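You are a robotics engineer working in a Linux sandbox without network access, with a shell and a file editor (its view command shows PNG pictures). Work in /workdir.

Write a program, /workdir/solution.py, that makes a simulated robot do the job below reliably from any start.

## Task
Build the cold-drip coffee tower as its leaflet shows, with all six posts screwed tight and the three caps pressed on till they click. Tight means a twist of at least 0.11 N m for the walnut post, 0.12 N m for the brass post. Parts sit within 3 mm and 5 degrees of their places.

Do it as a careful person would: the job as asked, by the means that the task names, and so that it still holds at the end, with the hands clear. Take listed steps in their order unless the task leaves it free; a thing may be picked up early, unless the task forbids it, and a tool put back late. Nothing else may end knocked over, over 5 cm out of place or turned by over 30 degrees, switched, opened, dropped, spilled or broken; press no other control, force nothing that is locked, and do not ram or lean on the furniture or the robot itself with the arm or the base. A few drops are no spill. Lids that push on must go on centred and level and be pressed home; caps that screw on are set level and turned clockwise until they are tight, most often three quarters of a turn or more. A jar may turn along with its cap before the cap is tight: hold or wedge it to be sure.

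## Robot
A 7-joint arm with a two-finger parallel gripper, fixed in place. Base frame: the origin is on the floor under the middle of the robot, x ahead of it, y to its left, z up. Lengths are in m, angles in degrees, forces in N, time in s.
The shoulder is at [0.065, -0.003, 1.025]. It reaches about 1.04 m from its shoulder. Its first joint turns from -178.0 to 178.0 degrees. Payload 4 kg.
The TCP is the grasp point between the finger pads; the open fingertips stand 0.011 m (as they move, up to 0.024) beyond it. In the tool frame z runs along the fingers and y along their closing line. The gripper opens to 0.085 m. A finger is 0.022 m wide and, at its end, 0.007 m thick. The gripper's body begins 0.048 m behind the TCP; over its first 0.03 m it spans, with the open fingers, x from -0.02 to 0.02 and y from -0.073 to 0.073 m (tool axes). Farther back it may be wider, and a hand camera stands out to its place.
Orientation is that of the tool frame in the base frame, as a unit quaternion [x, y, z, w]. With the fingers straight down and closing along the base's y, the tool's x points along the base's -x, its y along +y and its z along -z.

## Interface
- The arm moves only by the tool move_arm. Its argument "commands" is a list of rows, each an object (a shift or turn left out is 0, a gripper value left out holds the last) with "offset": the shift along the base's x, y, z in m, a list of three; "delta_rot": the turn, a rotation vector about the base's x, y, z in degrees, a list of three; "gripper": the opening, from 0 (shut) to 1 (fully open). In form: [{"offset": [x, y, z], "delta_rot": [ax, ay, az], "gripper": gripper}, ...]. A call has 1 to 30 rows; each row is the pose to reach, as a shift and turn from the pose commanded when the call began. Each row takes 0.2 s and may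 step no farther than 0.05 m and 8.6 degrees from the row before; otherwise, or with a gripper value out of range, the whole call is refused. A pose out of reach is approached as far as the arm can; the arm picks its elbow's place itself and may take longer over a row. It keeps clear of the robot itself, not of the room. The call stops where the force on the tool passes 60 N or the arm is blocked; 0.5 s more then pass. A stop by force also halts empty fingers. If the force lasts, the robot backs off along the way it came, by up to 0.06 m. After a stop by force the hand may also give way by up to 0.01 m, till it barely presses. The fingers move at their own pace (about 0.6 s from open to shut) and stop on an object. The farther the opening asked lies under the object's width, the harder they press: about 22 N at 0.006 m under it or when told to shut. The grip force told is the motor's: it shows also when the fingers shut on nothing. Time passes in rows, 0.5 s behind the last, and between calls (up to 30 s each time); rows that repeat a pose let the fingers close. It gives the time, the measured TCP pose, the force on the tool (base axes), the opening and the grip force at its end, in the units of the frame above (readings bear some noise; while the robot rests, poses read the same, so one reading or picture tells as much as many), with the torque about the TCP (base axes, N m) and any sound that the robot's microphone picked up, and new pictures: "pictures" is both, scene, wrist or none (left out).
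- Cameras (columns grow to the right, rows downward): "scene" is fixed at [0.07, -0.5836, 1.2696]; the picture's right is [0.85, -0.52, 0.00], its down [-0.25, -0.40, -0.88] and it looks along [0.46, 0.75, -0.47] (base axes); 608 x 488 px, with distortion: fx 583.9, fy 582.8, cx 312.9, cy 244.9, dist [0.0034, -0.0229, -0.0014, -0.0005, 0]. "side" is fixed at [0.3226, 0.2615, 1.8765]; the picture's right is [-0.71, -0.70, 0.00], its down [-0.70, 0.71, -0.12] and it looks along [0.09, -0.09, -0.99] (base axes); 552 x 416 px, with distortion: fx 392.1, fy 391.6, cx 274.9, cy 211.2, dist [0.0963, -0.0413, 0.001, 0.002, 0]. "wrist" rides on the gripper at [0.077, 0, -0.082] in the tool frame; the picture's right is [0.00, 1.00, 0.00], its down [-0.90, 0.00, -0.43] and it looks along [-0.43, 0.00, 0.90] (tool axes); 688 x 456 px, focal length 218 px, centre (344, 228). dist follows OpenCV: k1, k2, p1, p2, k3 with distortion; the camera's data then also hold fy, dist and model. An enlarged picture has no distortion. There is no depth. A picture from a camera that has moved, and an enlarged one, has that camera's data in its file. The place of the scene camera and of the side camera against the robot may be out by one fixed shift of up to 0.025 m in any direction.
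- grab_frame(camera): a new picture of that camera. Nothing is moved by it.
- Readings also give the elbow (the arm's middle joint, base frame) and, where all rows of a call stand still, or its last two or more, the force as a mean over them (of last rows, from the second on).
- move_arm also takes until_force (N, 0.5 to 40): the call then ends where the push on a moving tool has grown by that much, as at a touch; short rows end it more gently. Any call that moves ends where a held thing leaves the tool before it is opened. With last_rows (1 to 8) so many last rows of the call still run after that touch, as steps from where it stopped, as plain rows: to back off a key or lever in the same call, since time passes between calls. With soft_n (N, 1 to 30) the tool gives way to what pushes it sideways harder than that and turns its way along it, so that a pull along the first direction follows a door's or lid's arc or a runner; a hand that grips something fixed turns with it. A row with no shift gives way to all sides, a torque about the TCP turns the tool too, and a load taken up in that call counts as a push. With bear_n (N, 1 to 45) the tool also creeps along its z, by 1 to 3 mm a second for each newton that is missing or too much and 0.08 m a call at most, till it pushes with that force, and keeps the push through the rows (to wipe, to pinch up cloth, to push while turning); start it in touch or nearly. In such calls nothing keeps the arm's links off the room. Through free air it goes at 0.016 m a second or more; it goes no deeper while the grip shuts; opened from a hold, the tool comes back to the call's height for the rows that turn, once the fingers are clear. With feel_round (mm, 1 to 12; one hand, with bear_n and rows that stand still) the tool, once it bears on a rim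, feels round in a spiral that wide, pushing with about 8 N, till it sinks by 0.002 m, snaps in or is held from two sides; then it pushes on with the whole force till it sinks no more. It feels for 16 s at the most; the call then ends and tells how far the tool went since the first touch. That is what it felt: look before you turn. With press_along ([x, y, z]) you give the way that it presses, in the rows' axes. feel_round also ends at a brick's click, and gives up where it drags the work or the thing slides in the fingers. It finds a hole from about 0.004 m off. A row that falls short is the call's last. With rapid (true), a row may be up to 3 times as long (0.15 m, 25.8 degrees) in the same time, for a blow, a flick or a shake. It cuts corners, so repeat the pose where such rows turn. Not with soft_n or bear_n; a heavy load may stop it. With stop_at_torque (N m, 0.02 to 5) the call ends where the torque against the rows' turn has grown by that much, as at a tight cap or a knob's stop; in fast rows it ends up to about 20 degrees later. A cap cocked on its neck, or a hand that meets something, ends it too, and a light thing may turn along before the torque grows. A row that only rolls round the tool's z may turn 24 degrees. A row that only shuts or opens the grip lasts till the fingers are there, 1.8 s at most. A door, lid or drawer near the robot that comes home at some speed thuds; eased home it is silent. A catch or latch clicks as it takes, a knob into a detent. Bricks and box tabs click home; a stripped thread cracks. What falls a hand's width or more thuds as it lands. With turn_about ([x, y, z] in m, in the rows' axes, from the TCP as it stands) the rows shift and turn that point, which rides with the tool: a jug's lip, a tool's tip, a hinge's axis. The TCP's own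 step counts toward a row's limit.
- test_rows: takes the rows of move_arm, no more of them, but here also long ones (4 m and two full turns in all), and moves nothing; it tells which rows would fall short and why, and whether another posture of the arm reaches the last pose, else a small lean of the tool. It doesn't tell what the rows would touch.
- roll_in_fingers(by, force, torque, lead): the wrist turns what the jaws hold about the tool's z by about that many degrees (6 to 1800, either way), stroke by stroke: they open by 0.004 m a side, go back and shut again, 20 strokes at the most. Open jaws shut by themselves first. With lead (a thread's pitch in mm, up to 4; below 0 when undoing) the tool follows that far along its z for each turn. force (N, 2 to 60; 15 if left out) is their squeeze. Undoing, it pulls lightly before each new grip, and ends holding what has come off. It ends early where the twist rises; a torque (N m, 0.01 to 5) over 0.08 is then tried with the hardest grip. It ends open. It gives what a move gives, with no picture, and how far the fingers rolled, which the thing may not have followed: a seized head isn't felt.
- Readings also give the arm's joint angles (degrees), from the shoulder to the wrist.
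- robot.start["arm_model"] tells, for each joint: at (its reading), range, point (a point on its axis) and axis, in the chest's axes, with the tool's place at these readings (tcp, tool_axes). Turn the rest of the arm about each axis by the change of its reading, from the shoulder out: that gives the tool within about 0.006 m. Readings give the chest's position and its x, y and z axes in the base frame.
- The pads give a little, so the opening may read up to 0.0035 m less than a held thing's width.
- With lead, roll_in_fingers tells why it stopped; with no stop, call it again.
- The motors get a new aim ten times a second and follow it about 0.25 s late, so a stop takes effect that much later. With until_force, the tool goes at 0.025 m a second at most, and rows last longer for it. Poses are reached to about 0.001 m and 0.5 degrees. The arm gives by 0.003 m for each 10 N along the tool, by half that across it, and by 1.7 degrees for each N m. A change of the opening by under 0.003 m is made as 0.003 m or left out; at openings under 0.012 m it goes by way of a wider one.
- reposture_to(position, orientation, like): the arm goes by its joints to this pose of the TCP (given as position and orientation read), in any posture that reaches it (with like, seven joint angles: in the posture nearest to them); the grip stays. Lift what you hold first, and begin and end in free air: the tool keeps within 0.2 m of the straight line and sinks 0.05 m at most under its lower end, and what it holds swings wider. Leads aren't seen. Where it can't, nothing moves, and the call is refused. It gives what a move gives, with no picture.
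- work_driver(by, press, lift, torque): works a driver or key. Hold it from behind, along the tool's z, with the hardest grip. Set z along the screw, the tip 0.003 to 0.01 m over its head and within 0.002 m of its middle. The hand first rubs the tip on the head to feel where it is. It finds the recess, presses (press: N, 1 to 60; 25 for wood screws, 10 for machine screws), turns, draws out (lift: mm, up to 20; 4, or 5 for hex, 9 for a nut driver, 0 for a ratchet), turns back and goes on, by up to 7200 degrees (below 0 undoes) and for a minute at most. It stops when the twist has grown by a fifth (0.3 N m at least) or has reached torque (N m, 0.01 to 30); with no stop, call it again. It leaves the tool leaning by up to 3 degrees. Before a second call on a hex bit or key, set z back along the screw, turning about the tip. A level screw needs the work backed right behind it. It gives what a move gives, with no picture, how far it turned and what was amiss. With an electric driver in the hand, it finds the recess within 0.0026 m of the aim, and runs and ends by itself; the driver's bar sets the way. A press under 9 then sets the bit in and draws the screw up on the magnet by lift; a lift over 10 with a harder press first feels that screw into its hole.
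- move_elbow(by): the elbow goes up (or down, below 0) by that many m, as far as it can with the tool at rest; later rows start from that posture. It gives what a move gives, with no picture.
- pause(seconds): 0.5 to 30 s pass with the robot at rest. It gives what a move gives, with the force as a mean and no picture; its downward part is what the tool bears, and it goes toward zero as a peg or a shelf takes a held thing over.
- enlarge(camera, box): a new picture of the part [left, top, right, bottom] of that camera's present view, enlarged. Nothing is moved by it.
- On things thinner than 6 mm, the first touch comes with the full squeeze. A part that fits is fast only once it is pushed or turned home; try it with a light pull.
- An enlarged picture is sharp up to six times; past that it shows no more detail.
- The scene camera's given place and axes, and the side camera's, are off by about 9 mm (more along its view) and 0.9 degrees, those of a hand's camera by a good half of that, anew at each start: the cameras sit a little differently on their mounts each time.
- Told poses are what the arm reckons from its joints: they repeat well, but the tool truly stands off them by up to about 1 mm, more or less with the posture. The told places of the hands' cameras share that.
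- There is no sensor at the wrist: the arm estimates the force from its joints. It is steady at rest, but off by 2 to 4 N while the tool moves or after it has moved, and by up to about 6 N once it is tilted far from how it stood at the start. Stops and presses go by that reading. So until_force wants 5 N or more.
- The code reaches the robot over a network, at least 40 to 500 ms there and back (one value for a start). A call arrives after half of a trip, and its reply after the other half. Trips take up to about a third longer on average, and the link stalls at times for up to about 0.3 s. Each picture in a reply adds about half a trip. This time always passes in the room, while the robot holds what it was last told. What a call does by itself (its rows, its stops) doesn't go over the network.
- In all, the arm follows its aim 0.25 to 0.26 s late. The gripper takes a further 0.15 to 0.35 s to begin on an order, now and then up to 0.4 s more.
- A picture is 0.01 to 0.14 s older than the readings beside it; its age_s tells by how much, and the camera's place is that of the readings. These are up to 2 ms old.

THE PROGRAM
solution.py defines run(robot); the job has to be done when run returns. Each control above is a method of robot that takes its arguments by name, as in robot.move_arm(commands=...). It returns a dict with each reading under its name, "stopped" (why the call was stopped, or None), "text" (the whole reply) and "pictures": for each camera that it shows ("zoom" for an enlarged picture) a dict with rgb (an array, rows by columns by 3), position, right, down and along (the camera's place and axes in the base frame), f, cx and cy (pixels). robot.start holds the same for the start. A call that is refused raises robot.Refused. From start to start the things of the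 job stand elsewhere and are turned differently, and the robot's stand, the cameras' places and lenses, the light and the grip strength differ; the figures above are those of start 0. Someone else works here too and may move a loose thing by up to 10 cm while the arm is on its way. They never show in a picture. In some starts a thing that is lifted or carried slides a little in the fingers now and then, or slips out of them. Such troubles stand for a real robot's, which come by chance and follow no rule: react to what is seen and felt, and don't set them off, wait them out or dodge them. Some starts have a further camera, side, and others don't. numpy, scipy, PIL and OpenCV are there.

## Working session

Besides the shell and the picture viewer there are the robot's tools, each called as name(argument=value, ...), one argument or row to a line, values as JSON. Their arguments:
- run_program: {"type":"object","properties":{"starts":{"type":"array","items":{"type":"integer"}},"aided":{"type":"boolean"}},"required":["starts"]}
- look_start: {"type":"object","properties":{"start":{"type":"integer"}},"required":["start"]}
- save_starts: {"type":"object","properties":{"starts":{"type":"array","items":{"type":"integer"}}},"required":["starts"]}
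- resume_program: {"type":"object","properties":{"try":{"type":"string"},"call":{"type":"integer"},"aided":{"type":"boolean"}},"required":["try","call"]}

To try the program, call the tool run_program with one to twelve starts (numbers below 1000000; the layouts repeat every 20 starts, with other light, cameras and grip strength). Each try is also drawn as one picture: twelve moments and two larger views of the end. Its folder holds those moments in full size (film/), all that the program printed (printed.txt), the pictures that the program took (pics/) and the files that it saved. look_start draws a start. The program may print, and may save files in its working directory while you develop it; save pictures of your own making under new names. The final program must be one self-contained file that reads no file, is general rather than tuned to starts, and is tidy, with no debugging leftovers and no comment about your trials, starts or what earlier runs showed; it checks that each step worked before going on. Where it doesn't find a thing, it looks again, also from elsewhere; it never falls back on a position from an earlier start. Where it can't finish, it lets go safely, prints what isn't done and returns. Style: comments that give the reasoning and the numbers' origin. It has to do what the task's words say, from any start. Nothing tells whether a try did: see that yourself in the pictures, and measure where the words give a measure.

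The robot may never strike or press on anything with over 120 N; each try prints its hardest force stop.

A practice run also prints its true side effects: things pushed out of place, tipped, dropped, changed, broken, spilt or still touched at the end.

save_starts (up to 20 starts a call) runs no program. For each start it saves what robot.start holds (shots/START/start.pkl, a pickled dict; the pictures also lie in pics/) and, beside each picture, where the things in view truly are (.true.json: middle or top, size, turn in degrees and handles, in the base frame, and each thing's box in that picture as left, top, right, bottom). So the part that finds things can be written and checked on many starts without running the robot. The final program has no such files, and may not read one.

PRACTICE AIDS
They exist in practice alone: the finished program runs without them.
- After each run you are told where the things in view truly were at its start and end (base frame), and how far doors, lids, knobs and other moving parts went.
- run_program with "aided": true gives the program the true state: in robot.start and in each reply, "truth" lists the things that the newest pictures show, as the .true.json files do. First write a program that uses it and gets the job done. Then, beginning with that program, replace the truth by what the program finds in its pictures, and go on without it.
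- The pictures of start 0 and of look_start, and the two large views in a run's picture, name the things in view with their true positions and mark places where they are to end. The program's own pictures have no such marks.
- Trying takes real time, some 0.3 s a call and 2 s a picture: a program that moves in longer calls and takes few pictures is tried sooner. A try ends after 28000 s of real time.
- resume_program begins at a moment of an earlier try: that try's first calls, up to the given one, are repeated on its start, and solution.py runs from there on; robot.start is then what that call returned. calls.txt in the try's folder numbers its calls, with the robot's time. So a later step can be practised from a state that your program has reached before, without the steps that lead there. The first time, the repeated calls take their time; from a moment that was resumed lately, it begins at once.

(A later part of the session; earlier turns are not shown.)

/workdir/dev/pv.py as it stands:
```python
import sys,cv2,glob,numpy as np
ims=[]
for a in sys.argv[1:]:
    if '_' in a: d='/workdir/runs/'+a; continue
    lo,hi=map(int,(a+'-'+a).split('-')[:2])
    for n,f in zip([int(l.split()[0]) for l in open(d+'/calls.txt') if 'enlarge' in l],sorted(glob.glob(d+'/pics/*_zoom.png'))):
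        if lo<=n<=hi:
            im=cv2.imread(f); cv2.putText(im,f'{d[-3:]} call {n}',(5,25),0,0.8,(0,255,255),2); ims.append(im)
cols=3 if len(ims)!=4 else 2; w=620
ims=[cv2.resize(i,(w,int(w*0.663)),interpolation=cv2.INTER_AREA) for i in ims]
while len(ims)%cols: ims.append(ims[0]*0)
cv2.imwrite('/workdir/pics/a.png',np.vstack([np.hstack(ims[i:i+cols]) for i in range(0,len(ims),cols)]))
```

View /workdir/pics/ends.png

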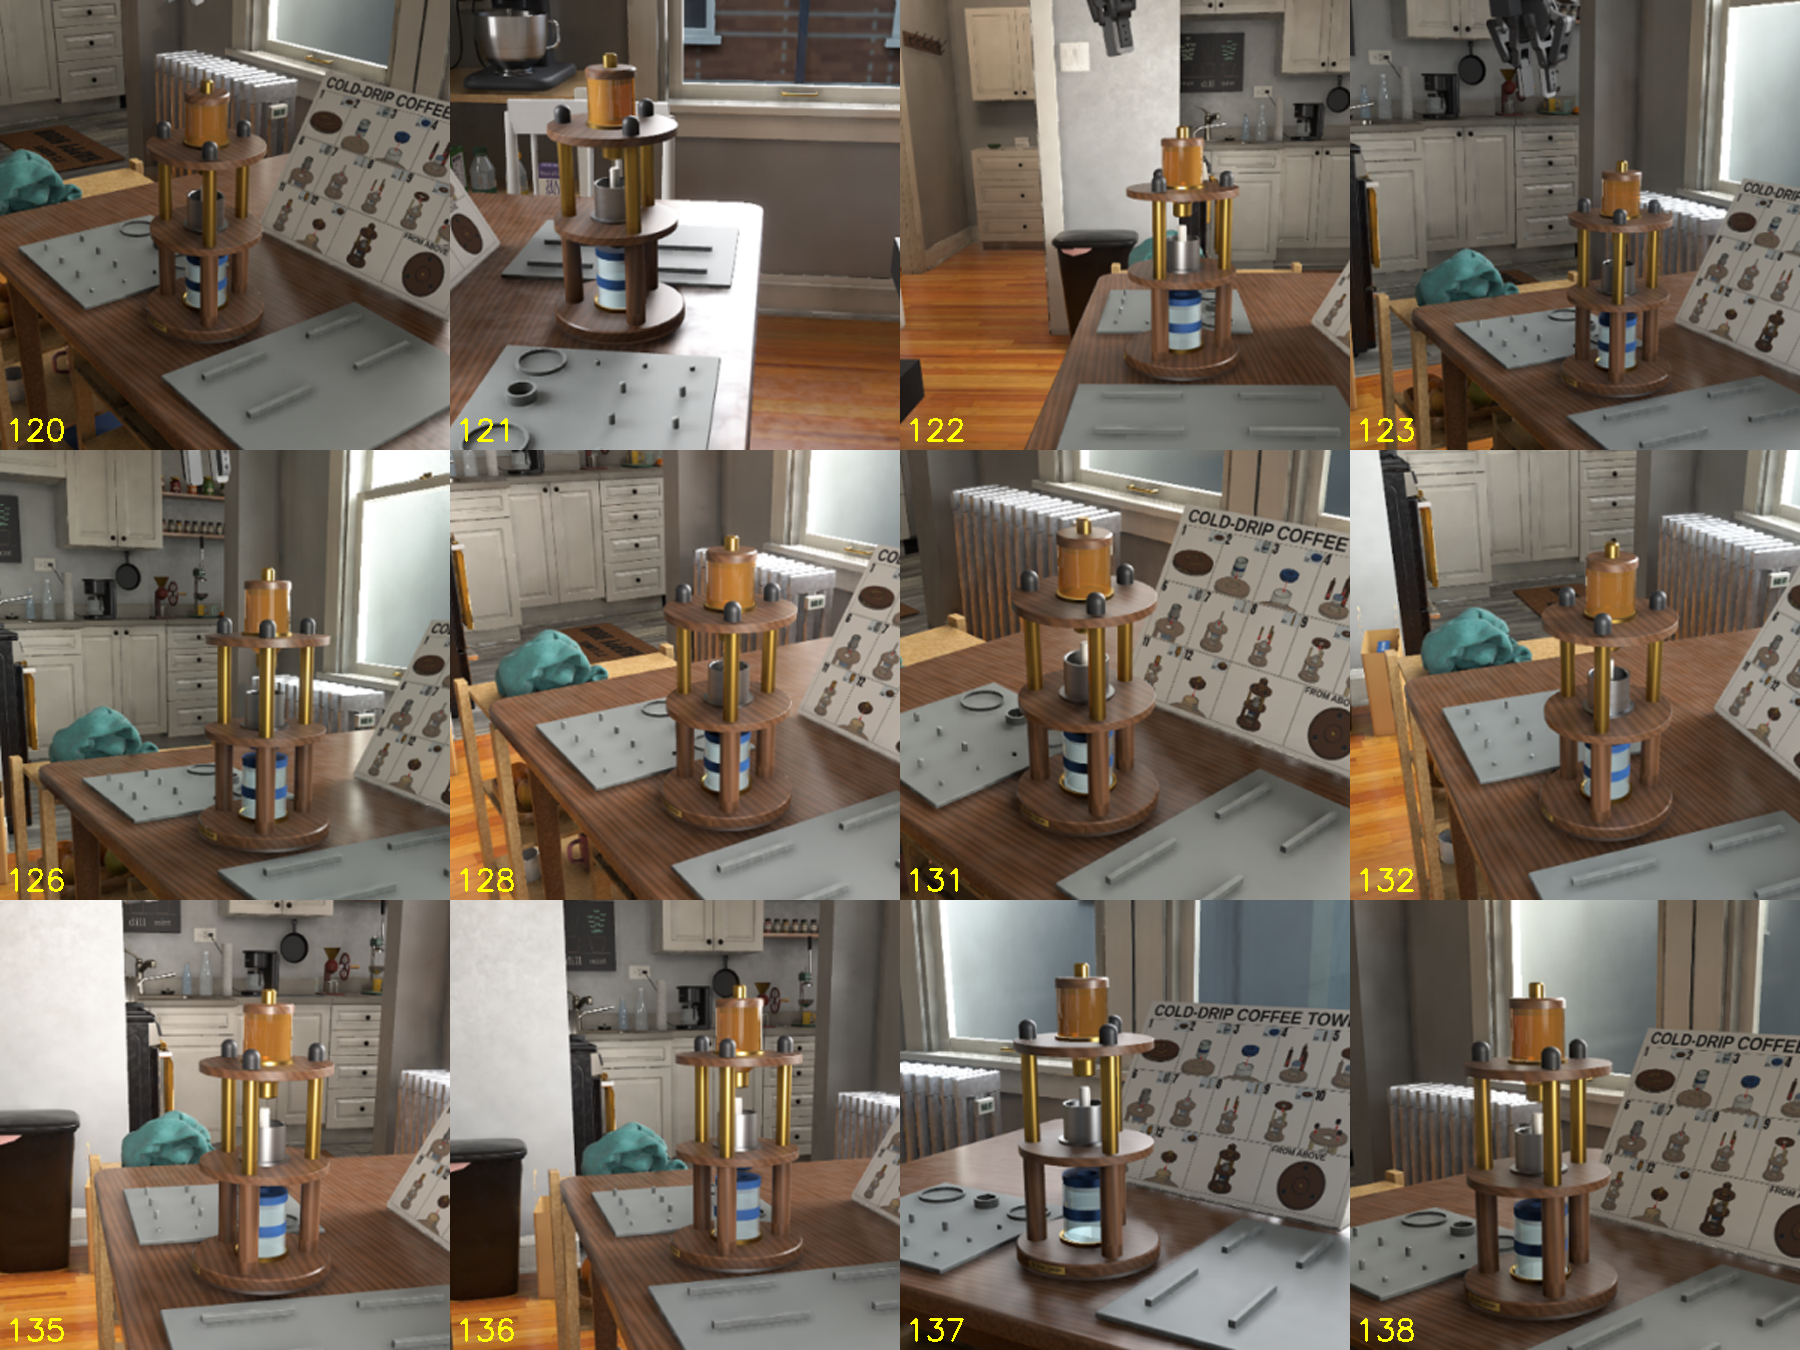

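```bash
cd /workdir; cmp solution.py /tmp/solution_run019.py && echo same
```

```text
same
```

run_program(
  starts=[124,125,127,129,130,133,134,139],
)

```text
start 124: the program ran to its end; ended at 2196 s after 473 calls; force stops 1, the hardest at 61 N; side effects: none; picture: runs/020_start124/film.png
truly, at the start (base frame, m): tower base middle [0.52, 0.1, 0.767], turned -90.0 degrees; ring shelf middle [0.468, -0.09, 0.771], turned -90.0 degrees; ring shelf middle [0.64, -0.09, 0.771], turned -90.0 degrees; blue-banded beaker middle [0.387, 0.497, 0.785], turned -25.0 degrees; beaker lid middle [0.44, -0.213, 0.766], turned -90.0 degrees; steel filter cup middle [0.585, 0.245, 0.793], turned -90.0 degrees; drip screen middle [0.53, -0.213, 0.799], turned -90.0 degrees; amber water jar middle [0.585, 0.32, 0.805], turned -90.0 degrees; jar lid middle [0.715, -0.21, 0.774], turned 87.0 degrees; walnut post middle [0.415, 0.415, 0.823], turned -90.0 degrees; brass post middle [0.48, 0.415, 0.819], turned -90.0 degrees; post cap middle [0.372, 0.075, 0.76], turned -171.0 degrees; walnut post middle [0.415, 0.355, 0.823], turned -90.0 degrees; brass post middle [0.48, 0.355, 0.819], turned -90.0 degrees; post cap middle [0.465, 0.24, 0.768], turned 0.0 degrees; walnut post middle [0.415, 0.295, 0.823], turned -90.0 degrees
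truly, at the end (base frame, m): tower base middle [0.52, 0.1, 0.767], turned -90.0 degrees; ring shelf middle [0.521, 0.1, 0.885], turned -91.0 degrees; ring shelf middle [0.64, -0.09, 0.771], turned -90.0 degrees; blue-banded beaker middle [0.52, 0.1, 0.807], turned -88.0 degrees; beaker lid middle [0.521, 0.1, 0.843], turned -31.0 degrees; steel filter cup middle [0.522, 0.1, 0.899], turned -135.0 degrees; drip screen middle [0.521, 0.1, 0.91], turned -45.0 degrees; amber water jar middle [0.585, 0.32, 0.805], turned -90.0 degrees; jar lid middle [0.715, -0.21, 0.774], turned 87.0 degrees; walnut post middle [0.489, 0.047, 0.837], turned -118.0 degrees; brass post middle [0.49, 0.153, 0.951], turned -140.0 degrees; post cap middle [0.372, 0.075, 0.76], turned -171.0 degrees; walnut post middle [0.49, 0.153, 0.837], turned -149.0 degrees; brass post middle [0.138, 0.171, 0.054], turned 99.0 degrees; post cap middle [0.465, 0.24, 0.768], turned 0.0 degrees; walnut post middle [0.581, 0.1, 0.837], turned -115.0 degrees
  the part slipped out of the fingers
Step 1 of 17 is done: beaker.
Step 2 of 17 is done: beaker lid.
Step 3 of 17 is done: walnut post.
Step 4 of 17 is done: walnut post.
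Step 5 of 17 is done: walnut post.
Step 6 of 17 is done: shelf.
Step 7 of 17 is done: filter cup.
Step 8 of 17 is done: drip screen.
Step 9 of 17 is done: brass post.
  the arm fell short of its aim
  the arm was stopped on its way: stopped in row 20: the force on the tool passed its limit at 61 N (the readings are from after the stop); the commanded pose is now the measured one
  the fingers are empty
  the brass post is not where it was seen
  the part slipped out of the fingers
Step 10 of 17 is done: brass post.
  no brass post is to be seen
  no brass post is to be seen
  no brass post is to be seen
  no brass post is to be seen
  no brass post is to be seen
  no brass post is to be seen
Giving up, as 6 attempts have failed.  Not done: brass post, shelf, cap, cap, cap, jar, jar lid

start 125: the program ran to its end; ended at 1598 s after 361 calls; force stops 0; side effects: none; picture: runs/020_start125/film.png
truly, at the start (base frame, m): tower base middle [0.62, 0.1, 0.767], turned -90.0 degrees; ring shelf middle [0.568, -0.09, 0.771], turned -90.0 degrees; ring shelf middle [0.74, -0.09, 0.771], turned -90.0 degrees; blue-banded beaker middle [0.685, 0.405, 0.793], turned -90.0 degrees; beaker lid middle [0.54, -0.213, 0.766], turned -90.0 degrees; steel filter cup middle [0.685, 0.245, 0.793], turned -90.0 degrees; drip screen middle [0.63, -0.213, 0.799], turned -90.0 degrees; amber water jar middle [0.685, 0.32, 0.805], turned -90.0 degrees; jar lid middle [0.725, -0.213, 0.774], turned -90.0 degrees; walnut post middle [0.515, 0.415, 0.823], turned -90.0 degrees; brass post middle [0.58, 0.415, 0.819], turned -90.0 degrees; post cap middle [0.558, 0.212, 0.768], turned 123.0 degrees; walnut post middle [0.515, 0.355, 0.823], turned -90.0 degrees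; brass post middle [0.58, 0.355, 0.819], turned -90.0 degrees; post cap middle [0.619, 0.279, 0.768], turned -166.0 degrees; walnut post middle [0.515, 0.295, 0.823], turned -90.0 degrees
truly, at the end (base frame, m): tower base middle [0.62, 0.1, 0.767], turned -90.0 degrees; ring shelf middle [0.621, 0.1, 0.885], turned -90.0 degrees; ring shelf middle [0.621, 0.1, 1.0], turned -90.0 degrees; blue-banded beaker middle [0.621, 0.1, 0.807], turned -135.0 degrees; beaker lid middle [0.621, 0.099, 0.843], turned -30.0 degrees; steel filter cup middle [0.622, 0.1, 0.899], turned -135.0 degrees; drip screen middle [0.622, 0.1, 0.91], turned -59.0 degrees; amber water jar middle [0.622, 0.101, 1.012], turned -104.0 degrees; jar lid middle [0.622, 0.1, 1.069], turned -60.0 degrees; walnut post middle [0.59, 0.047, 0.837], turned -113.0 degrees; brass post middle [0.59, 0.047, 0.951], turned -154.0 degrees; post cap middle [0.681, 0.1, 1.016], turned 94.0 degrees; walnut post middle [0.59, 0.153, 0.837], turned -143.0 degrees; brass post middle [0.59, 0.153, 0.951], turned -126.0 degrees; post cap middle [0.59, 0.047, 1.016], turned 165.0 degrees; walnut post middle [0.681, 0.1, 0.837], turned -118.0 degrees
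Step 1 of 17 is done: beaker.
Step 2 of 17 is done: beaker lid.
Step 3 of 17 is done: walnut post.
Step 4 of 17 is done: walnut post.
Step 5 of 17 is done: walnut post.
Step 6 of 17 is done: shelf.
Step 7 of 17 is done: filter cup.
Step 8 of 17 is done: drip screen.
Step 9 of 17 is done: brass post.
Step 10 of 17 is done: brass post.
Step 11 of 17 is done: brass post.
Step 12 of 17 is done: shelf.
Step 13 of 17 is done: cap.
Step 14 of 17 is done: cap.
Step 15 of 17 is done: cap.
Step 16 of 17 is done: jar.
Step 17 of 17 is done: jar lid.
The tower is built.

start 127: the program ran to its end; ended at 1608 s after 343 calls; force stops 0; side effects: none; picture: runs/020_start127/film.png
truly, at the start (base frame, m): tower base middle [0.62, 0.1, 0.767], turned -90.0 degrees; ring shelf middle [0.568, -0.09, 0.771], turned -90.0 degrees; ring shelf middle [0.74, -0.09, 0.771], turned -90.0 degrees; blue-banded beaker middle [0.684, 0.491, 0.785], turned 114.0 degrees; beaker lid middle [0.54, -0.213, 0.766], turned -90.0 degrees; steel filter cup middle [0.685, 0.245, 0.793], turned -90.0 degrees; drip screen middle [0.63, -0.213, 0.799], turned -90.0 degrees; amber water jar middle [0.685, 0.32, 0.805], turned -90.0 degrees; jar lid middle [0.725, -0.213, 0.774], turned -90.0 degrees; walnut post middle [0.515, 0.415, 0.823], turned -90.0 degrees; brass post middle [0.58, 0.415, 0.819], turned -90.0 degrees; post cap middle [0.784, 0.339, 0.76], turned -151.0 degrees; walnut post middle [0.515, 0.355, 0.823], turned -90.0 degrees; brass post middle [0.58, 0.355, 0.819], turned -90.0 degrees; post cap middle [0.58, 0.262, 0.768], turned 164.0 degrees; walnut post middle [0.515, 0.295, 0.823], turned -90.0 degrees
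truly, at the end (base frame, m): tower base middle [0.62, 0.099, 0.767], turned -90.0 degrees; ring shelf middle [0.621, 0.1, 0.885], turned -90.0 degrees; ring shelf middle [0.621, 0.099, 1.0], turned -90.0 degrees; blue-banded beaker middle [0.621, 0.099, 0.807], turned 87.0 degrees; beaker lid middle [0.622, 0.1, 0.843], turned -31.0 degrees; steel filter cup middle [0.622, 0.1, 0.899], turned -136.0 degrees; drip screen middle [0.621, 0.1, 0.91], turned -61.0 degrees; amber water jar middle [0.622, 0.1, 1.012], turned -102.0 degrees; jar lid middle [0.622, 0.1, 1.069], turned -60.0 degrees; walnut post middle [0.589, 0.047, 0.837], turned -115.0 degrees; brass post middle [0.589, 0.047, 0.951], turned -154.0 degrees; post cap middle [0.589, 0.047, 1.016], turned -166.0 degrees; walnut post middle [0.59, 0.152, 0.837], turned -150.0 degrees; brass post middle [0.59, 0.152, 0.951], turned -144.0 degrees; post cap middle [0.681, 0.099, 1.016], turned -175.0 degrees; walnut post middle [0.681, 0.099, 0.837], turned -117.0 degrees
Step 1 of 17 is done: beaker.
Step 2 of 17 is done: beaker lid.
Step 3 of 17 is done: walnut post.
Step 4 of 17 is done: walnut post.
Step 5 of 17 is done: walnut post.
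Step 6 of 17 is done: shelf.
Step 7 of 17 is done: filter cup.
Step 8 of 17 is done: drip screen.
Step 9 of 17 is done: brass post.
Step 10 of 17 is done: brass post.
Step 11 of 17 is done: brass post.
Step 12 of 17 is done: shelf.
Step 13 of 17 is done: cap.
Step 14 of 17 is done: cap.
Step 15 of 17 is done: cap.
Step 16 of 17 is done: jar.
Step 17 of 17 is done: jar lid.
The tower is built.

start 129: the program ran to its end; ended at 1639 s after 366 calls; force stops 0; side effects: none; picture: runs/020_start129/film.png
truly, at the start (base frame, m): tower base middle [0.57, 0.15, 0.767], turned -90.0 degrees; ring shelf middle [0.518, -0.04, 0.771], turned -90.0 degrees; ring shelf middle [0.69, -0.04, 0.771], turned -90.0 degrees; blue-banded beaker middle [0.777, 0.245, 0.785], turned 178.0 degrees; beaker lid middle [0.49, -0.163, 0.766], turned -90.0 degrees; steel filter cup middle [0.643, 0.291, 0.793], turned -90.0 degrees; drip screen middle [0.58, -0.163, 0.799], turned -90.0 degrees; amber water jar middle [0.643, 0.366, 0.805], turned -90.0 degrees; jar lid middle [0.675, -0.163, 0.774], turned -90.0 degrees; walnut post middle [0.473, 0.461, 0.823], turned -90.0 degrees; brass post middle [0.538, 0.461, 0.819], turned -90.0 degrees; post cap middle [0.438, 0.094, 0.76], turned 54.0 degrees; walnut post middle [0.473, 0.401, 0.823], turned -90.0 degrees; brass post middle [0.538, 0.401, 0.819], turned -90.0 degrees; post cap middle [0.523, 0.286, 0.768], turned 0.0 degrees; walnut post middle [0.473, 0.341, 0.823], turned -90.0 degrees
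truly, at the end (base frame, m): tower base middle [0.57, 0.15, 0.767], turned -89.0 degrees; ring shelf middle [0.571, 0.15, 0.885], turned -89.0 degrees; ring shelf middle [0.571, 0.15, 1.0], turned -89.0 degrees; blue-banded beaker middle [0.571, 0.15, 0.807], turned 180.0 degrees; beaker lid middle [0.572, 0.15, 0.843], turned -30.0 degrees; steel filter cup middle [0.572, 0.15, 0.899], turned -134.0 degrees; drip screen middle [0.571, 0.15, 0.91], turned -59.0 degrees; amber water jar middle [0.572, 0.151, 1.012], turned -105.0 degrees; jar lid middle [0.571, 0.15, 1.069], turned -59.0 degrees; walnut post middle [0.54, 0.097, 0.837], turned -116.0 degrees; brass post middle [0.54, 0.097, 0.951], turned -143.0 degrees; post cap middle [0.631, 0.151, 1.016], turned -171.0 degrees; walnut post middle [0.539, 0.203, 0.837], turned -145.0 degrees; brass post middle [0.539, 0.203, 0.951], turned -120.0 degrees; post cap middle [0.539, 0.203, 1.016], turned -45.0 degrees; walnut post middle [0.631, 0.151, 0.837], turned -111.0 degrees
  the beaker is not where it was seen
Step 1 of 17 is done: beaker.
Step 2 of 17 is done: beaker lid.
Step 3 of 17 is done: walnut post.
Step 4 of 17 is done: walnut post.
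Step 5 of 17 is done: walnut post.
Step 6 of 17 is done: shelf.
Step 7 of 17 is done: filter cup.
Step 8 of 17 is done: drip screen.
Step 9 of 17 is done: brass post.
Step 10 of 17 is done: brass post.
Step 11 of 17 is done: brass post.
Step 12 of 17 is done: shelf.
Step 13 of 17 is done: cap.
Step 14 of 17 is done: cap.
Step 15 of 17 is done: cap.
Step 16 of 17 is done: jar.
Step 17 of 17 is done: jar lid.
The tower is built.

start 130: the program ran to its end; ended at 1679 s after 373 calls; force stops 0; side effects: none; picture: runs/020_start130/film.png
truly, at the start (base frame, m): tower base middle [0.62, 0.1, 0.767], turned -90.0 degrees; ring shelf middle [0.568, -0.09, 0.771], turned -90.0 degrees; ring shelf middle [0.74, -0.09, 0.771], turned -90.0 degrees; blue-banded beaker middle [0.838, 0.413, 0.785], turned -169.0 degrees; beaker lid middle [0.54, -0.213, 0.766], turned -90.0 degrees; steel filter cup middle [0.685, 0.245, 0.793], turned -90.0 degrees; drip screen middle [0.63, -0.213, 0.799], turned -90.0 degrees; amber water jar middle [0.685, 0.32, 0.805], turned -90.0 degrees; jar lid middle [0.725, -0.213, 0.774], turned -90.0 degrees; walnut post middle [0.515, 0.415, 0.823], turned -90.0 degrees; brass post middle [0.58, 0.415, 0.819], turned -90.0 degrees; post cap middle [0.74, 0.068, 0.76], turned 144.0 degrees; walnut post middle [0.515, 0.355, 0.823], turned -90.0 degrees; brass post middle [0.58, 0.355, 0.819], turned -90.0 degrees; post cap middle [0.565, 0.24, 0.768], turned 0.0 degrees; walnut post middle [0.515, 0.295, 0.823], turned -90.0 degrees
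truly, at the end (base frame, m): tower base middle [0.62, 0.1, 0.767], turned -90.0 degrees; ring shelf middle [0.621, 0.1, 0.885], turned -90.0 degrees; ring shelf middle [0.621, 0.1, 1.0], turned -90.0 degrees; blue-banded beaker middle [0.621, 0.1, 0.807], turned -109.0 degrees; beaker lid middle [0.622, 0.1, 0.843], turned -29.0 degrees; steel filter cup middle [0.622, 0.1, 0.899], turned -134.0 degrees; drip screen middle [0.622, 0.1, 0.91], turned -60.0 degrees; amber water jar middle [0.622, 0.1, 1.012], turned -105.0 degrees; jar lid middle [0.622, 0.1, 1.069], turned -61.0 degrees; walnut post middle [0.59, 0.047, 0.837], turned -113.0 degrees; brass post middle [0.59, 0.047, 0.951], turned -151.0 degrees; post cap middle [0.589, 0.153, 1.016], turned 152.0 degrees; walnut post middle [0.589, 0.153, 0.837], turned -145.0 degrees; brass post middle [0.589, 0.153, 0.951], turned -133.0 degrees; post cap middle [0.681, 0.1, 1.016], turned -65.0 degrees; walnut post middle [0.681, 0.1, 0.837], turned -111.0 degrees
Step 1 of 17 is done: beaker.
Step 2 of 17 is done: beaker lid.
Step 3 of 17 is done: walnut post.
Step 4 of 17 is done: walnut post.
Step 5 of 17 is done: walnut post.
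Step 6 of 17 is done: shelf.
Step 7 of 17 is done: filter cup.
Step 8 of 17 is done: drip screen.
Step 9 of 17 is done: brass post.
Step 10 of 17 is done: brass post.
Step 11 of 17 is done: brass post.
Step 12 of 17 is done: shelf.
Step 13 of 17 is done: cap.
Step 14 of 17 is done: cap.
Step 15 of 17 is done: cap.
Step 16 of 17 is done: jar.
Step 17 of 17 is done: jar lid.
The tower is built.

start 133: the program ran to its end; ended at 1738 s after 361 calls; force stops 0; side effects: none; picture: runs/020_start133/film.png
truly, at the start (base frame, m): tower base middle [0.52, 0.25, 0.767], turned -90.0 degrees; ring shelf middle [0.468, 0.06, 0.771], turned -90.0 degrees; ring shelf middle [0.64, 0.06, 0.771], turned -90.0 degrees; blue-banded beaker middle [0.618, 0.661, 0.785], turned -57.0 degrees; beaker lid middle [0.44, -0.063, 0.766], turned -90.0 degrees; steel filter cup middle [0.585, 0.395, 0.793], turned -90.0 degrees; drip screen middle [0.53, -0.063, 0.799], turned -90.0 degrees; amber water jar middle [0.585, 0.47, 0.805], turned -90.0 degrees; jar lid middle [0.401, -0.152, 0.766], turned -114.0 degrees; walnut post middle [0.415, 0.565, 0.823], turned -90.0 degrees; brass post middle [0.48, 0.565, 0.819], turned -90.0 degrees; post cap middle [0.688, 0.258, 0.76], turned -9.0 degrees; walnut post middle [0.415, 0.505, 0.823], turned -90.0 degrees; brass post middle [0.48, 0.505, 0.819], turned -90.0 degrees; post cap middle [0.465, 0.39, 0.768], turned 0.0 degrees; walnut post middle [0.415, 0.445, 0.823], turned -90.0 degrees
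truly, at the end (base frame, m): tower base middle [0.521, 0.25, 0.767], turned -90.0 degrees; ring shelf middle [0.522, 0.25, 0.885], turned -90.0 degrees; ring shelf middle [0.522, 0.25, 1.0], turned -90.0 degrees; blue-banded beaker middle [0.522, 0.249, 0.807], turned -147.0 degrees; beaker lid middle [0.523, 0.249, 0.843], turned -89.0 degrees; steel filter cup middle [0.523, 0.25, 0.899], turned -120.0 degrees; drip screen middle [0.522, 0.249, 0.91], turned -45.0 degrees; amber water jar middle [0.523, 0.25, 1.012], turned -105.0 degrees; jar lid middle [0.523, 0.25, 1.069], turned -53.0 degrees; walnut post middle [0.491, 0.197, 0.837], turned -98.0 degrees; brass post middle [0.491, 0.197, 0.951], turned -139.0 degrees; post cap middle [0.491, 0.197, 1.016], turned 7.0 degrees; walnut post middle [0.491, 0.303, 0.837], turned -116.0 degrees; brass post middle [0.491, 0.303, 0.951], turned -118.0 degrees; post cap middle [0.582, 0.25, 1.016], turned -45.0 degrees; walnut post middle [0.582, 0.25, 0.837], turned -98.0 degrees
Step 1 of 17 is done: beaker.
Step 2 of 17 is done: beaker lid.
Step 3 of 17 is done: walnut post.
Step 4 of 17 is done: walnut post.
Step 5 of 17 is done: walnut post.
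Step 6 of 17 is done: shelf.
Step 7 of 17 is done: filter cup.
Step 8 of 17 is done: drip screen.
Step 9 of 17 is done: brass post.
Step 10 of 17 is done: brass post.
Step 11 of 17 is done: brass post.
Step 12 of 17 is done: shelf.
Step 13 of 17 is done: cap.
Step 14 of 17 is done: cap.
Step 15 of 17 is done: cap.
Step 16 of 17 is done: jar.
Step 17 of 17 is done: jar lid.
The tower is built.

start 134: the program ran to its end; ended at 1622 s after 342 calls; force stops 0; side effects: none; picture: runs/020_start134/film.png
truly, at the start (base frame, m): tower base middle [0.52, 0.3, 0.767], turned -90.0 degrees; ring shelf middle [0.468, 0.11, 0.771], turned -90.0 degrees; ring shelf middle [0.64, 0.11, 0.771], turned -90.0 degrees; blue-banded beaker middle [0.585, 0.605, 0.793], turned -90.0 degrees; beaker lid middle [0.44, -0.013, 0.766], turned -90.0 degrees; steel filter cup middle [0.585, 0.445, 0.793], turned -90.0 degrees; drip screen middle [0.53, -0.013, 0.799], turned -90.0 degrees; amber water jar middle [0.585, 0.52, 0.805], turned -90.0 degrees; jar lid middle [0.478, -0.093, 0.766], turned -92.0 degrees; walnut post middle [0.415, 0.615, 0.823], turned -90.0 degrees; brass post middle [0.48, 0.615, 0.819], turned -90.0 degrees; post cap middle [0.398, 0.365, 0.76], turned 49.0 degrees; walnut post middle [0.415, 0.555, 0.823], turned -90.0 degrees; brass post middle [0.48, 0.555, 0.819], turned -90.0 degrees; post cap middle [0.465, 0.44, 0.768], turned 0.0 degrees; walnut post middle [0.415, 0.495, 0.823], turned -90.0 degrees
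truly, at the end (base frame, m): tower base middle [0.52, 0.299, 0.767], turned -91.0 degrees; ring shelf middle [0.521, 0.299, 0.885], turned -91.0 degrees; ring shelf middle [0.521, 0.3, 1.0], turned -90.0 degrees; blue-banded beaker middle [0.521, 0.299, 0.807], turned -135.0 degrees; beaker lid middle [0.521, 0.299, 0.843], turned -90.0 degrees; steel filter cup middle [0.522, 0.3, 0.899], turned -120.0 degrees; drip screen middle [0.521, 0.299, 0.91], turned -60.0 degrees; amber water jar middle [0.521, 0.3, 1.012], turned -105.0 degrees; jar lid middle [0.521, 0.3, 1.069], turned -47.0 degrees; walnut post middle [0.489, 0.247, 0.837], turned -114.0 degrees; brass post middle [0.489, 0.247, 0.951], turned -143.0 degrees; post cap middle [0.581, 0.299, 1.016], turned -42.0 degrees; walnut post middle [0.49, 0.352, 0.837], turned -54.0 degrees; brass post middle [0.49, 0.352, 0.951], turned -118.0 degrees; post cap middle [0.49, 0.352, 1.016], turned -30.0 degrees; walnut post middle [0.581, 0.299, 0.837], turned -99.0 degrees
Step 1 of 17 is done: beaker.
Step 2 of 17 is done: beaker lid.
Step 3 of 17 is done: walnut post.
Step 4 of 17 is done: walnut post.
Step 5 of 17 is done: walnut post.
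Step 6 of 17 is done: shelf.
Step 7 of 17 is done: filter cup.
Step 8 of 17 is done: drip screen.
Step 9 of 17 is done: brass post.
Step 10 of 17 is done: brass post.
Step 11 of 17 is done: brass post.
Step 12 of 17 is done: shelf.
Step 13 of 17 is done: cap.
Step 14 of 17 is done: cap.
Step 15 of 17 is done: cap.
Step 16 of 17 is done: jar.
Step 17 of 17 is done: jar lid.
The tower is built.

start 139: the program ran to its end; ended at 1624 s after 340 calls; force stops 0; side effects: none; picture: runs/020_start139/film.png
truly, at the start (base frame, m): tower base middle [0.57, 0.1, 0.767], turned -90.0 degrees; ring shelf middle [0.518, -0.09, 0.771], turned -90.0 degrees; ring shelf middle [0.69, -0.09, 0.771], turned -90.0 degrees; blue-banded beaker middle [0.722, 0.37, 0.788], turned 155.0 degrees; beaker lid middle [0.49, -0.213, 0.766], turned -90.0 degrees; steel filter cup middle [0.635, 0.245, 0.793], turned -90.0 degrees; drip screen middle [0.58, -0.213, 0.799], turned -90.0 degrees; amber water jar middle [0.635, 0.32, 0.805], turned -90.0 degrees; jar lid middle [0.675, -0.213, 0.774], turned -90.0 degrees; walnut post middle [0.465, 0.415, 0.823], turned -90.0 degrees; brass post middle [0.53, 0.415, 0.819], turned -90.0 degrees; post cap middle [0.75, 0.164, 0.76], turned 162.0 degrees; walnut post middle [0.465, 0.355, 0.823], turned -90.0 degrees; brass post middle [0.53, 0.355, 0.819], turned -90.0 degrees; post cap middle [0.515, 0.24, 0.768], turned 0.0 degrees; walnut post middle [0.465, 0.295, 0.823], turned -90.0 degrees
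truly, at the end (base frame, m): tower base middle [0.569, 0.1, 0.767], turned -89.0 degrees; ring shelf middle [0.57, 0.101, 0.885], turned -90.0 degrees; ring shelf middle [0.57, 0.1, 1.0], turned -89.0 degrees; blue-banded beaker middle [0.57, 0.101, 0.807], turned 140.0 degrees; beaker lid middle [0.571, 0.101, 0.843], turned -28.0 degrees; steel filter cup middle [0.571, 0.101, 0.899], turned -134.0 degrees; drip screen middle [0.569, 0.101, 0.91], turned -59.0 degrees; amber water jar middle [0.571, 0.1, 1.012], turned -103.0 degrees; jar lid middle [0.571, 0.1, 1.069], turned -59.0 degrees; walnut post middle [0.54, 0.047, 0.837], turned -118.0 degrees; brass post middle [0.54, 0.047, 0.951], turned -158.0 degrees; post cap middle [0.54, 0.047, 1.016], turned 148.0 degrees; walnut post middle [0.538, 0.153, 0.837], turned -147.0 degrees; brass post middle [0.538, 0.153, 0.951], turned -140.0 degrees; post cap middle [0.63, 0.101, 1.016], turned -91.0 degrees; walnut post middle [0.63, 0.101, 0.837], turned -113.0 degrees
Step 1 of 17 is done: beaker.
Step 2 of 17 is done: beaker lid.
Step 3 of 17 is done: walnut post.
Step 4 of 17 is done: walnut post.
Step 5 of 17 is done: walnut post.
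Step 6 of 17 is done: shelf.
Step 7 of 17 is done: filter cup.
Step 8 of 17 is done: drip screen.
Step 9 of 17 is done: brass post.
Step 10 of 17 is done: brass post.
Step 11 of 17 is done: brass post.
Step 12 of 17 is done: shelf.
Step 13 of 17 is done: cap.
Step 14 of 17 is done: cap.
Step 15 of 17 is done: cap.
Step 16 of 17 is done: jar.
Step 17 of 17 is done: jar lid.
The tower is built.
```

```bash
cd /workdir; cmp solution.py /tmp/solution_run019.py && echo same; awk '{printf "%s %s %s | ", $1,$2,substr($4,1,6)} NR%8==0{print ""}' runs/020_start124/calls.txt | sed -n 22,44p; ls runs/020_start124/film
```

```text
same
169 807.0 move_a | 170 807.4 enlarg | 171 813.9 move_a | 172 815.4 move_a | 173 816.9 move_a | 174 817.3 enlarg | 175 823.6 move_a | 176 824.0 enlarg | 
177 825.8 move_e | 178 827.3 move_e | 179 832.1 move_a | 180 832.5 enlarg | 181 850.8 move_a | 182 851.2 enlarg | 183 854.7 move_a | 184 856.2 move_a | 
185 858.0 move_a | 186 865.2 move_a | 187 865.6 enlarg | 188 869.7 move_a | 189 870.2 enlarg | 190 877.2 move_a | 191 878.8 move_a | 192 880.5 move_a | 
193 880.9 enlarg | 194 892.5 move_a | 195 893.0 enlarg | 196 896.3 move_a | 197 897.9 move_a | 198 899.6 move_a | 199 907.4 move_a | 200 907.8 enlarg | 
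201 910.8 move_a | 202 911.2 enlarg | 203 919.9 move_a | 204 922.9 move_a | 205 924.6 move_a | 206 926.1 move_a | 207 926.5 enlarg | 208 939.8 move_a | 
209 940.2 enlarg | 210 944.5 move_a | 211 946.0 move_a | 212 947.7 move_a | 213 954.7 move_a | 214 955.2 enlarg | 215 958.1 move_a | 216 958.5 enlarg | 
217 963.5 move_a | 218 965.0 move_a | 219 966.8 move_a | 220 967.2 enlarg | 221 970.2 move_a | 222 973.9 move_a | 223 1036.6 roll_i | 224 1071.8 roll_i | 
225 1073.4 move_a | 226 1075.2 move_a | 227 1086.8 move_a | 228 1087.2 enlarg | 229 1091.5 move_a | 230 1093.2 move_a | 231 1094.9 move_a | 232 1101.2 move_a | 
233 1101.6 enlarg | 234 1104.3 move_a | 235 1113.9 move_a | 236 1120.7 move_a | 237 1124.2 move_a | 238 1129.0 repost | 239 1130.9 move_a | 240 1131.3 enlarg | 
241 1134.2 move_a | 242 1134.8 enlarg | 243 1138.1 move_a | 244 1138.5 enlarg | 245 1141.9 move_a | 246 1142.3 enlarg | 247 1145.0 move_a | 248 1145.5 enlarg | 
249 1148.8 move_a | 250 1149.3 enlarg | 251 1152.6 move_a | 252 1153.0 enlarg | 253 1156.3 move_a | 254 1156.8 enlarg | 255 1160.2 move_a | 256 1160.7 enlarg | 
257 1175.2 move_a | 258 1177.5 repost | 259 1179.4 move_a | 260 1179.8 enlarg | 261 1183.1 move_a | 262 1183.6 enlarg | 263 1186.9 move_a | 264 1187.3 enlarg | 
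265 1190.8 move_a | 266 1191.2 enlarg | 267 1194.0 move_a | 268 1194.3 enlarg | 269 1197.7 move_a | 270 1198.2 enlarg | 271 1201.5 move_a | 272 1202.0 enlarg | 
273 1205.3 move_a | 274 1205.7 enlarg | 275 1209.2 move_a | 276 1209.7 enlarg | 277 1244.9 move_a | 278 1245.3 enlarg | 279 1250.4 move_a | 280 1250.8 enlarg | 
281 1284.8 move_a | 282 1285.3 enlarg | 283 1288.4 move_a | 284 1289.9 move_a | 285 1292.0 move_a | 286 1297.9 move_a | 287 1300.6 move_a | 288 1307.0 repost | 
289 1308.9 move_a | 290 1309.3 enlarg | 291 1312.5 move_a | 292 1313.0 enlarg | 293 1316.3 move_a | 294 1316.7 enlarg | 295 1320.1 move_a | 296 1320.6 enlarg | 
297 1323.3 move_a | 298 1323.8 enlarg | 299 1327.1 move_a | 300 1327.5 enlarg | 301 1331.0 move_a | 302 1331.5 enlarg | 303 1334.8 move_a | 304 1335.3 enlarg | 
305 1338.7 move_a | 306 1339.2 enlarg | 307 1375.7 move_a | 308 1376.2 enlarg | 309 1379.8 move_a | 310 1380.2 enlarg | 311 1387.5 move_a | 312 1387.9 enlarg | 
313 1419.8 move_e | 314 1426.9 move_a | 315 1427.5 enlarg | 316 1430.2 move_e | 317 1435.1 move_a | 318 1435.5 enlarg | 319 1450.5 move_a | 320 1451.0 enlarg | 
321 1455.3 move_a | 322 1457.0 move_a | 323 1458.6 move_a | 324 1465.5 move_a | 325 1465.9 enlarg | 326 1468.6 move_a | 327 1469.1 enlarg | 328 1473.7 move_a | 
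329 1475.2 move_a | 330 1476.9 move_a | 331 1477.4 enlarg | 332 1480.8 move_a | 333 1484.5 move_a | 334 1550.0 roll_i | 335 1578.0 roll_i | 336 1579.7 move_a | 
337 1581.5 move_a | 338 1583.8 move_a | 339 1591.7 repost | 340 1593.7 move_a | 341 1594.2 enlarg | 342 1597.5 move_a | 343 1597.9 enlarg | 344 1601.4 move_a | 
345 1601.8 enlarg | 346 1605.2 move_a | 347 1605.6 enlarg | 348 1608.4 move_a | 349 1608.8 enlarg | 350 1612.2 move_a | 351 1612.6 enlarg | 352 1616.0 move_a | 
00_0s.png
01_31s.png
02_137s.png
03_191s.png
04_273s.png
05_390s.png
06_606s.png
07_877s.png
08_1092s.png
09_1387s.png
10_2024s.png
11_2196s.png
```

View /workdir/runs/020_start124/film.png

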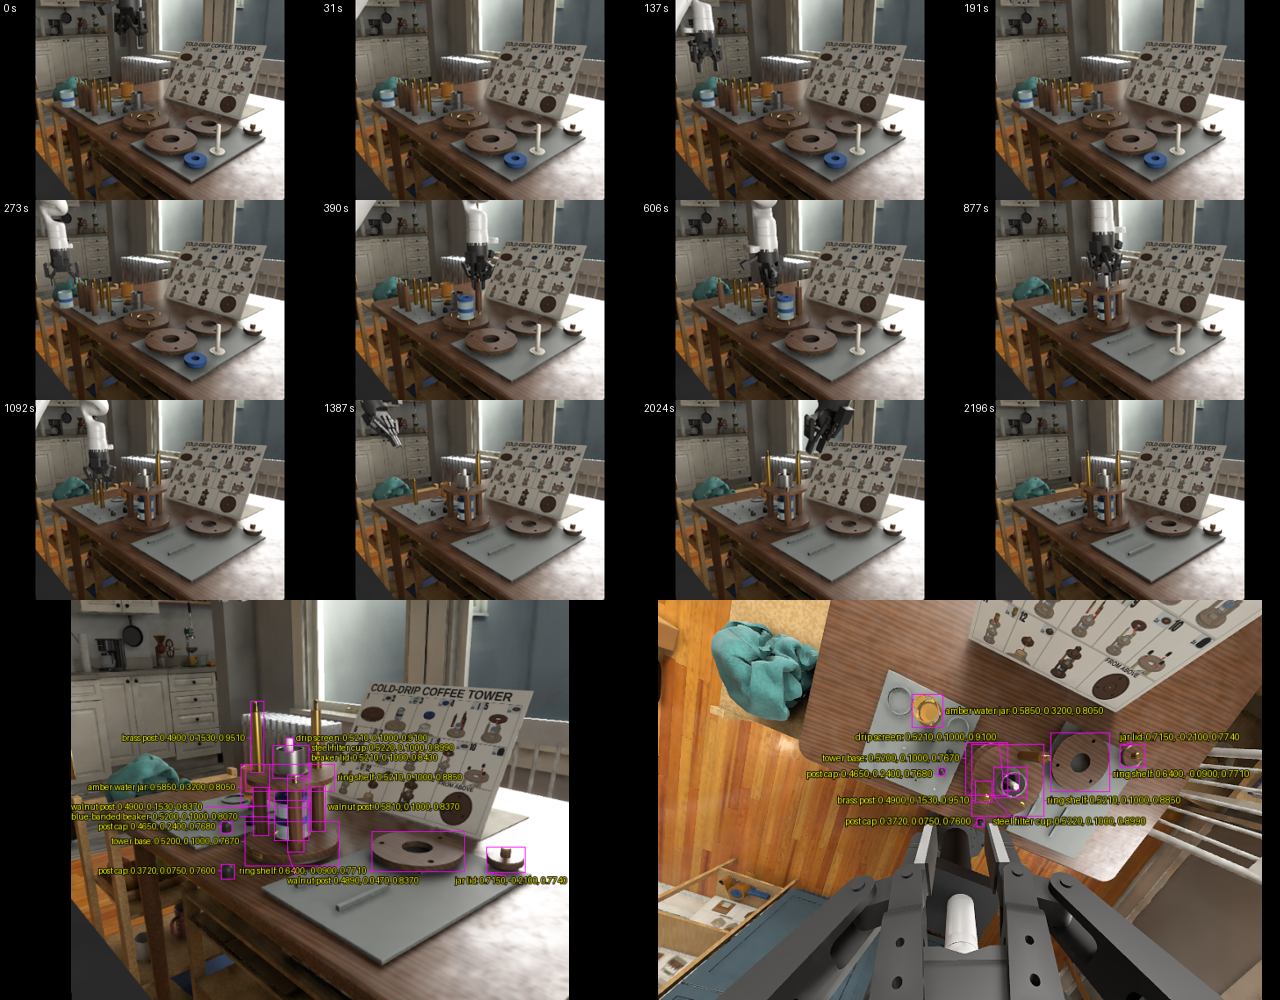

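```bash
cd /workdir; python dev/pv.py 020_start124 214-216 228-233 240 256 278-282 && ls runs/020_start124/pics | sed -n 1,6p
```

```text
000_scene.json
000_scene.png
000_side.json
000_side.png
000_wrist.json
000_wrist.png
```

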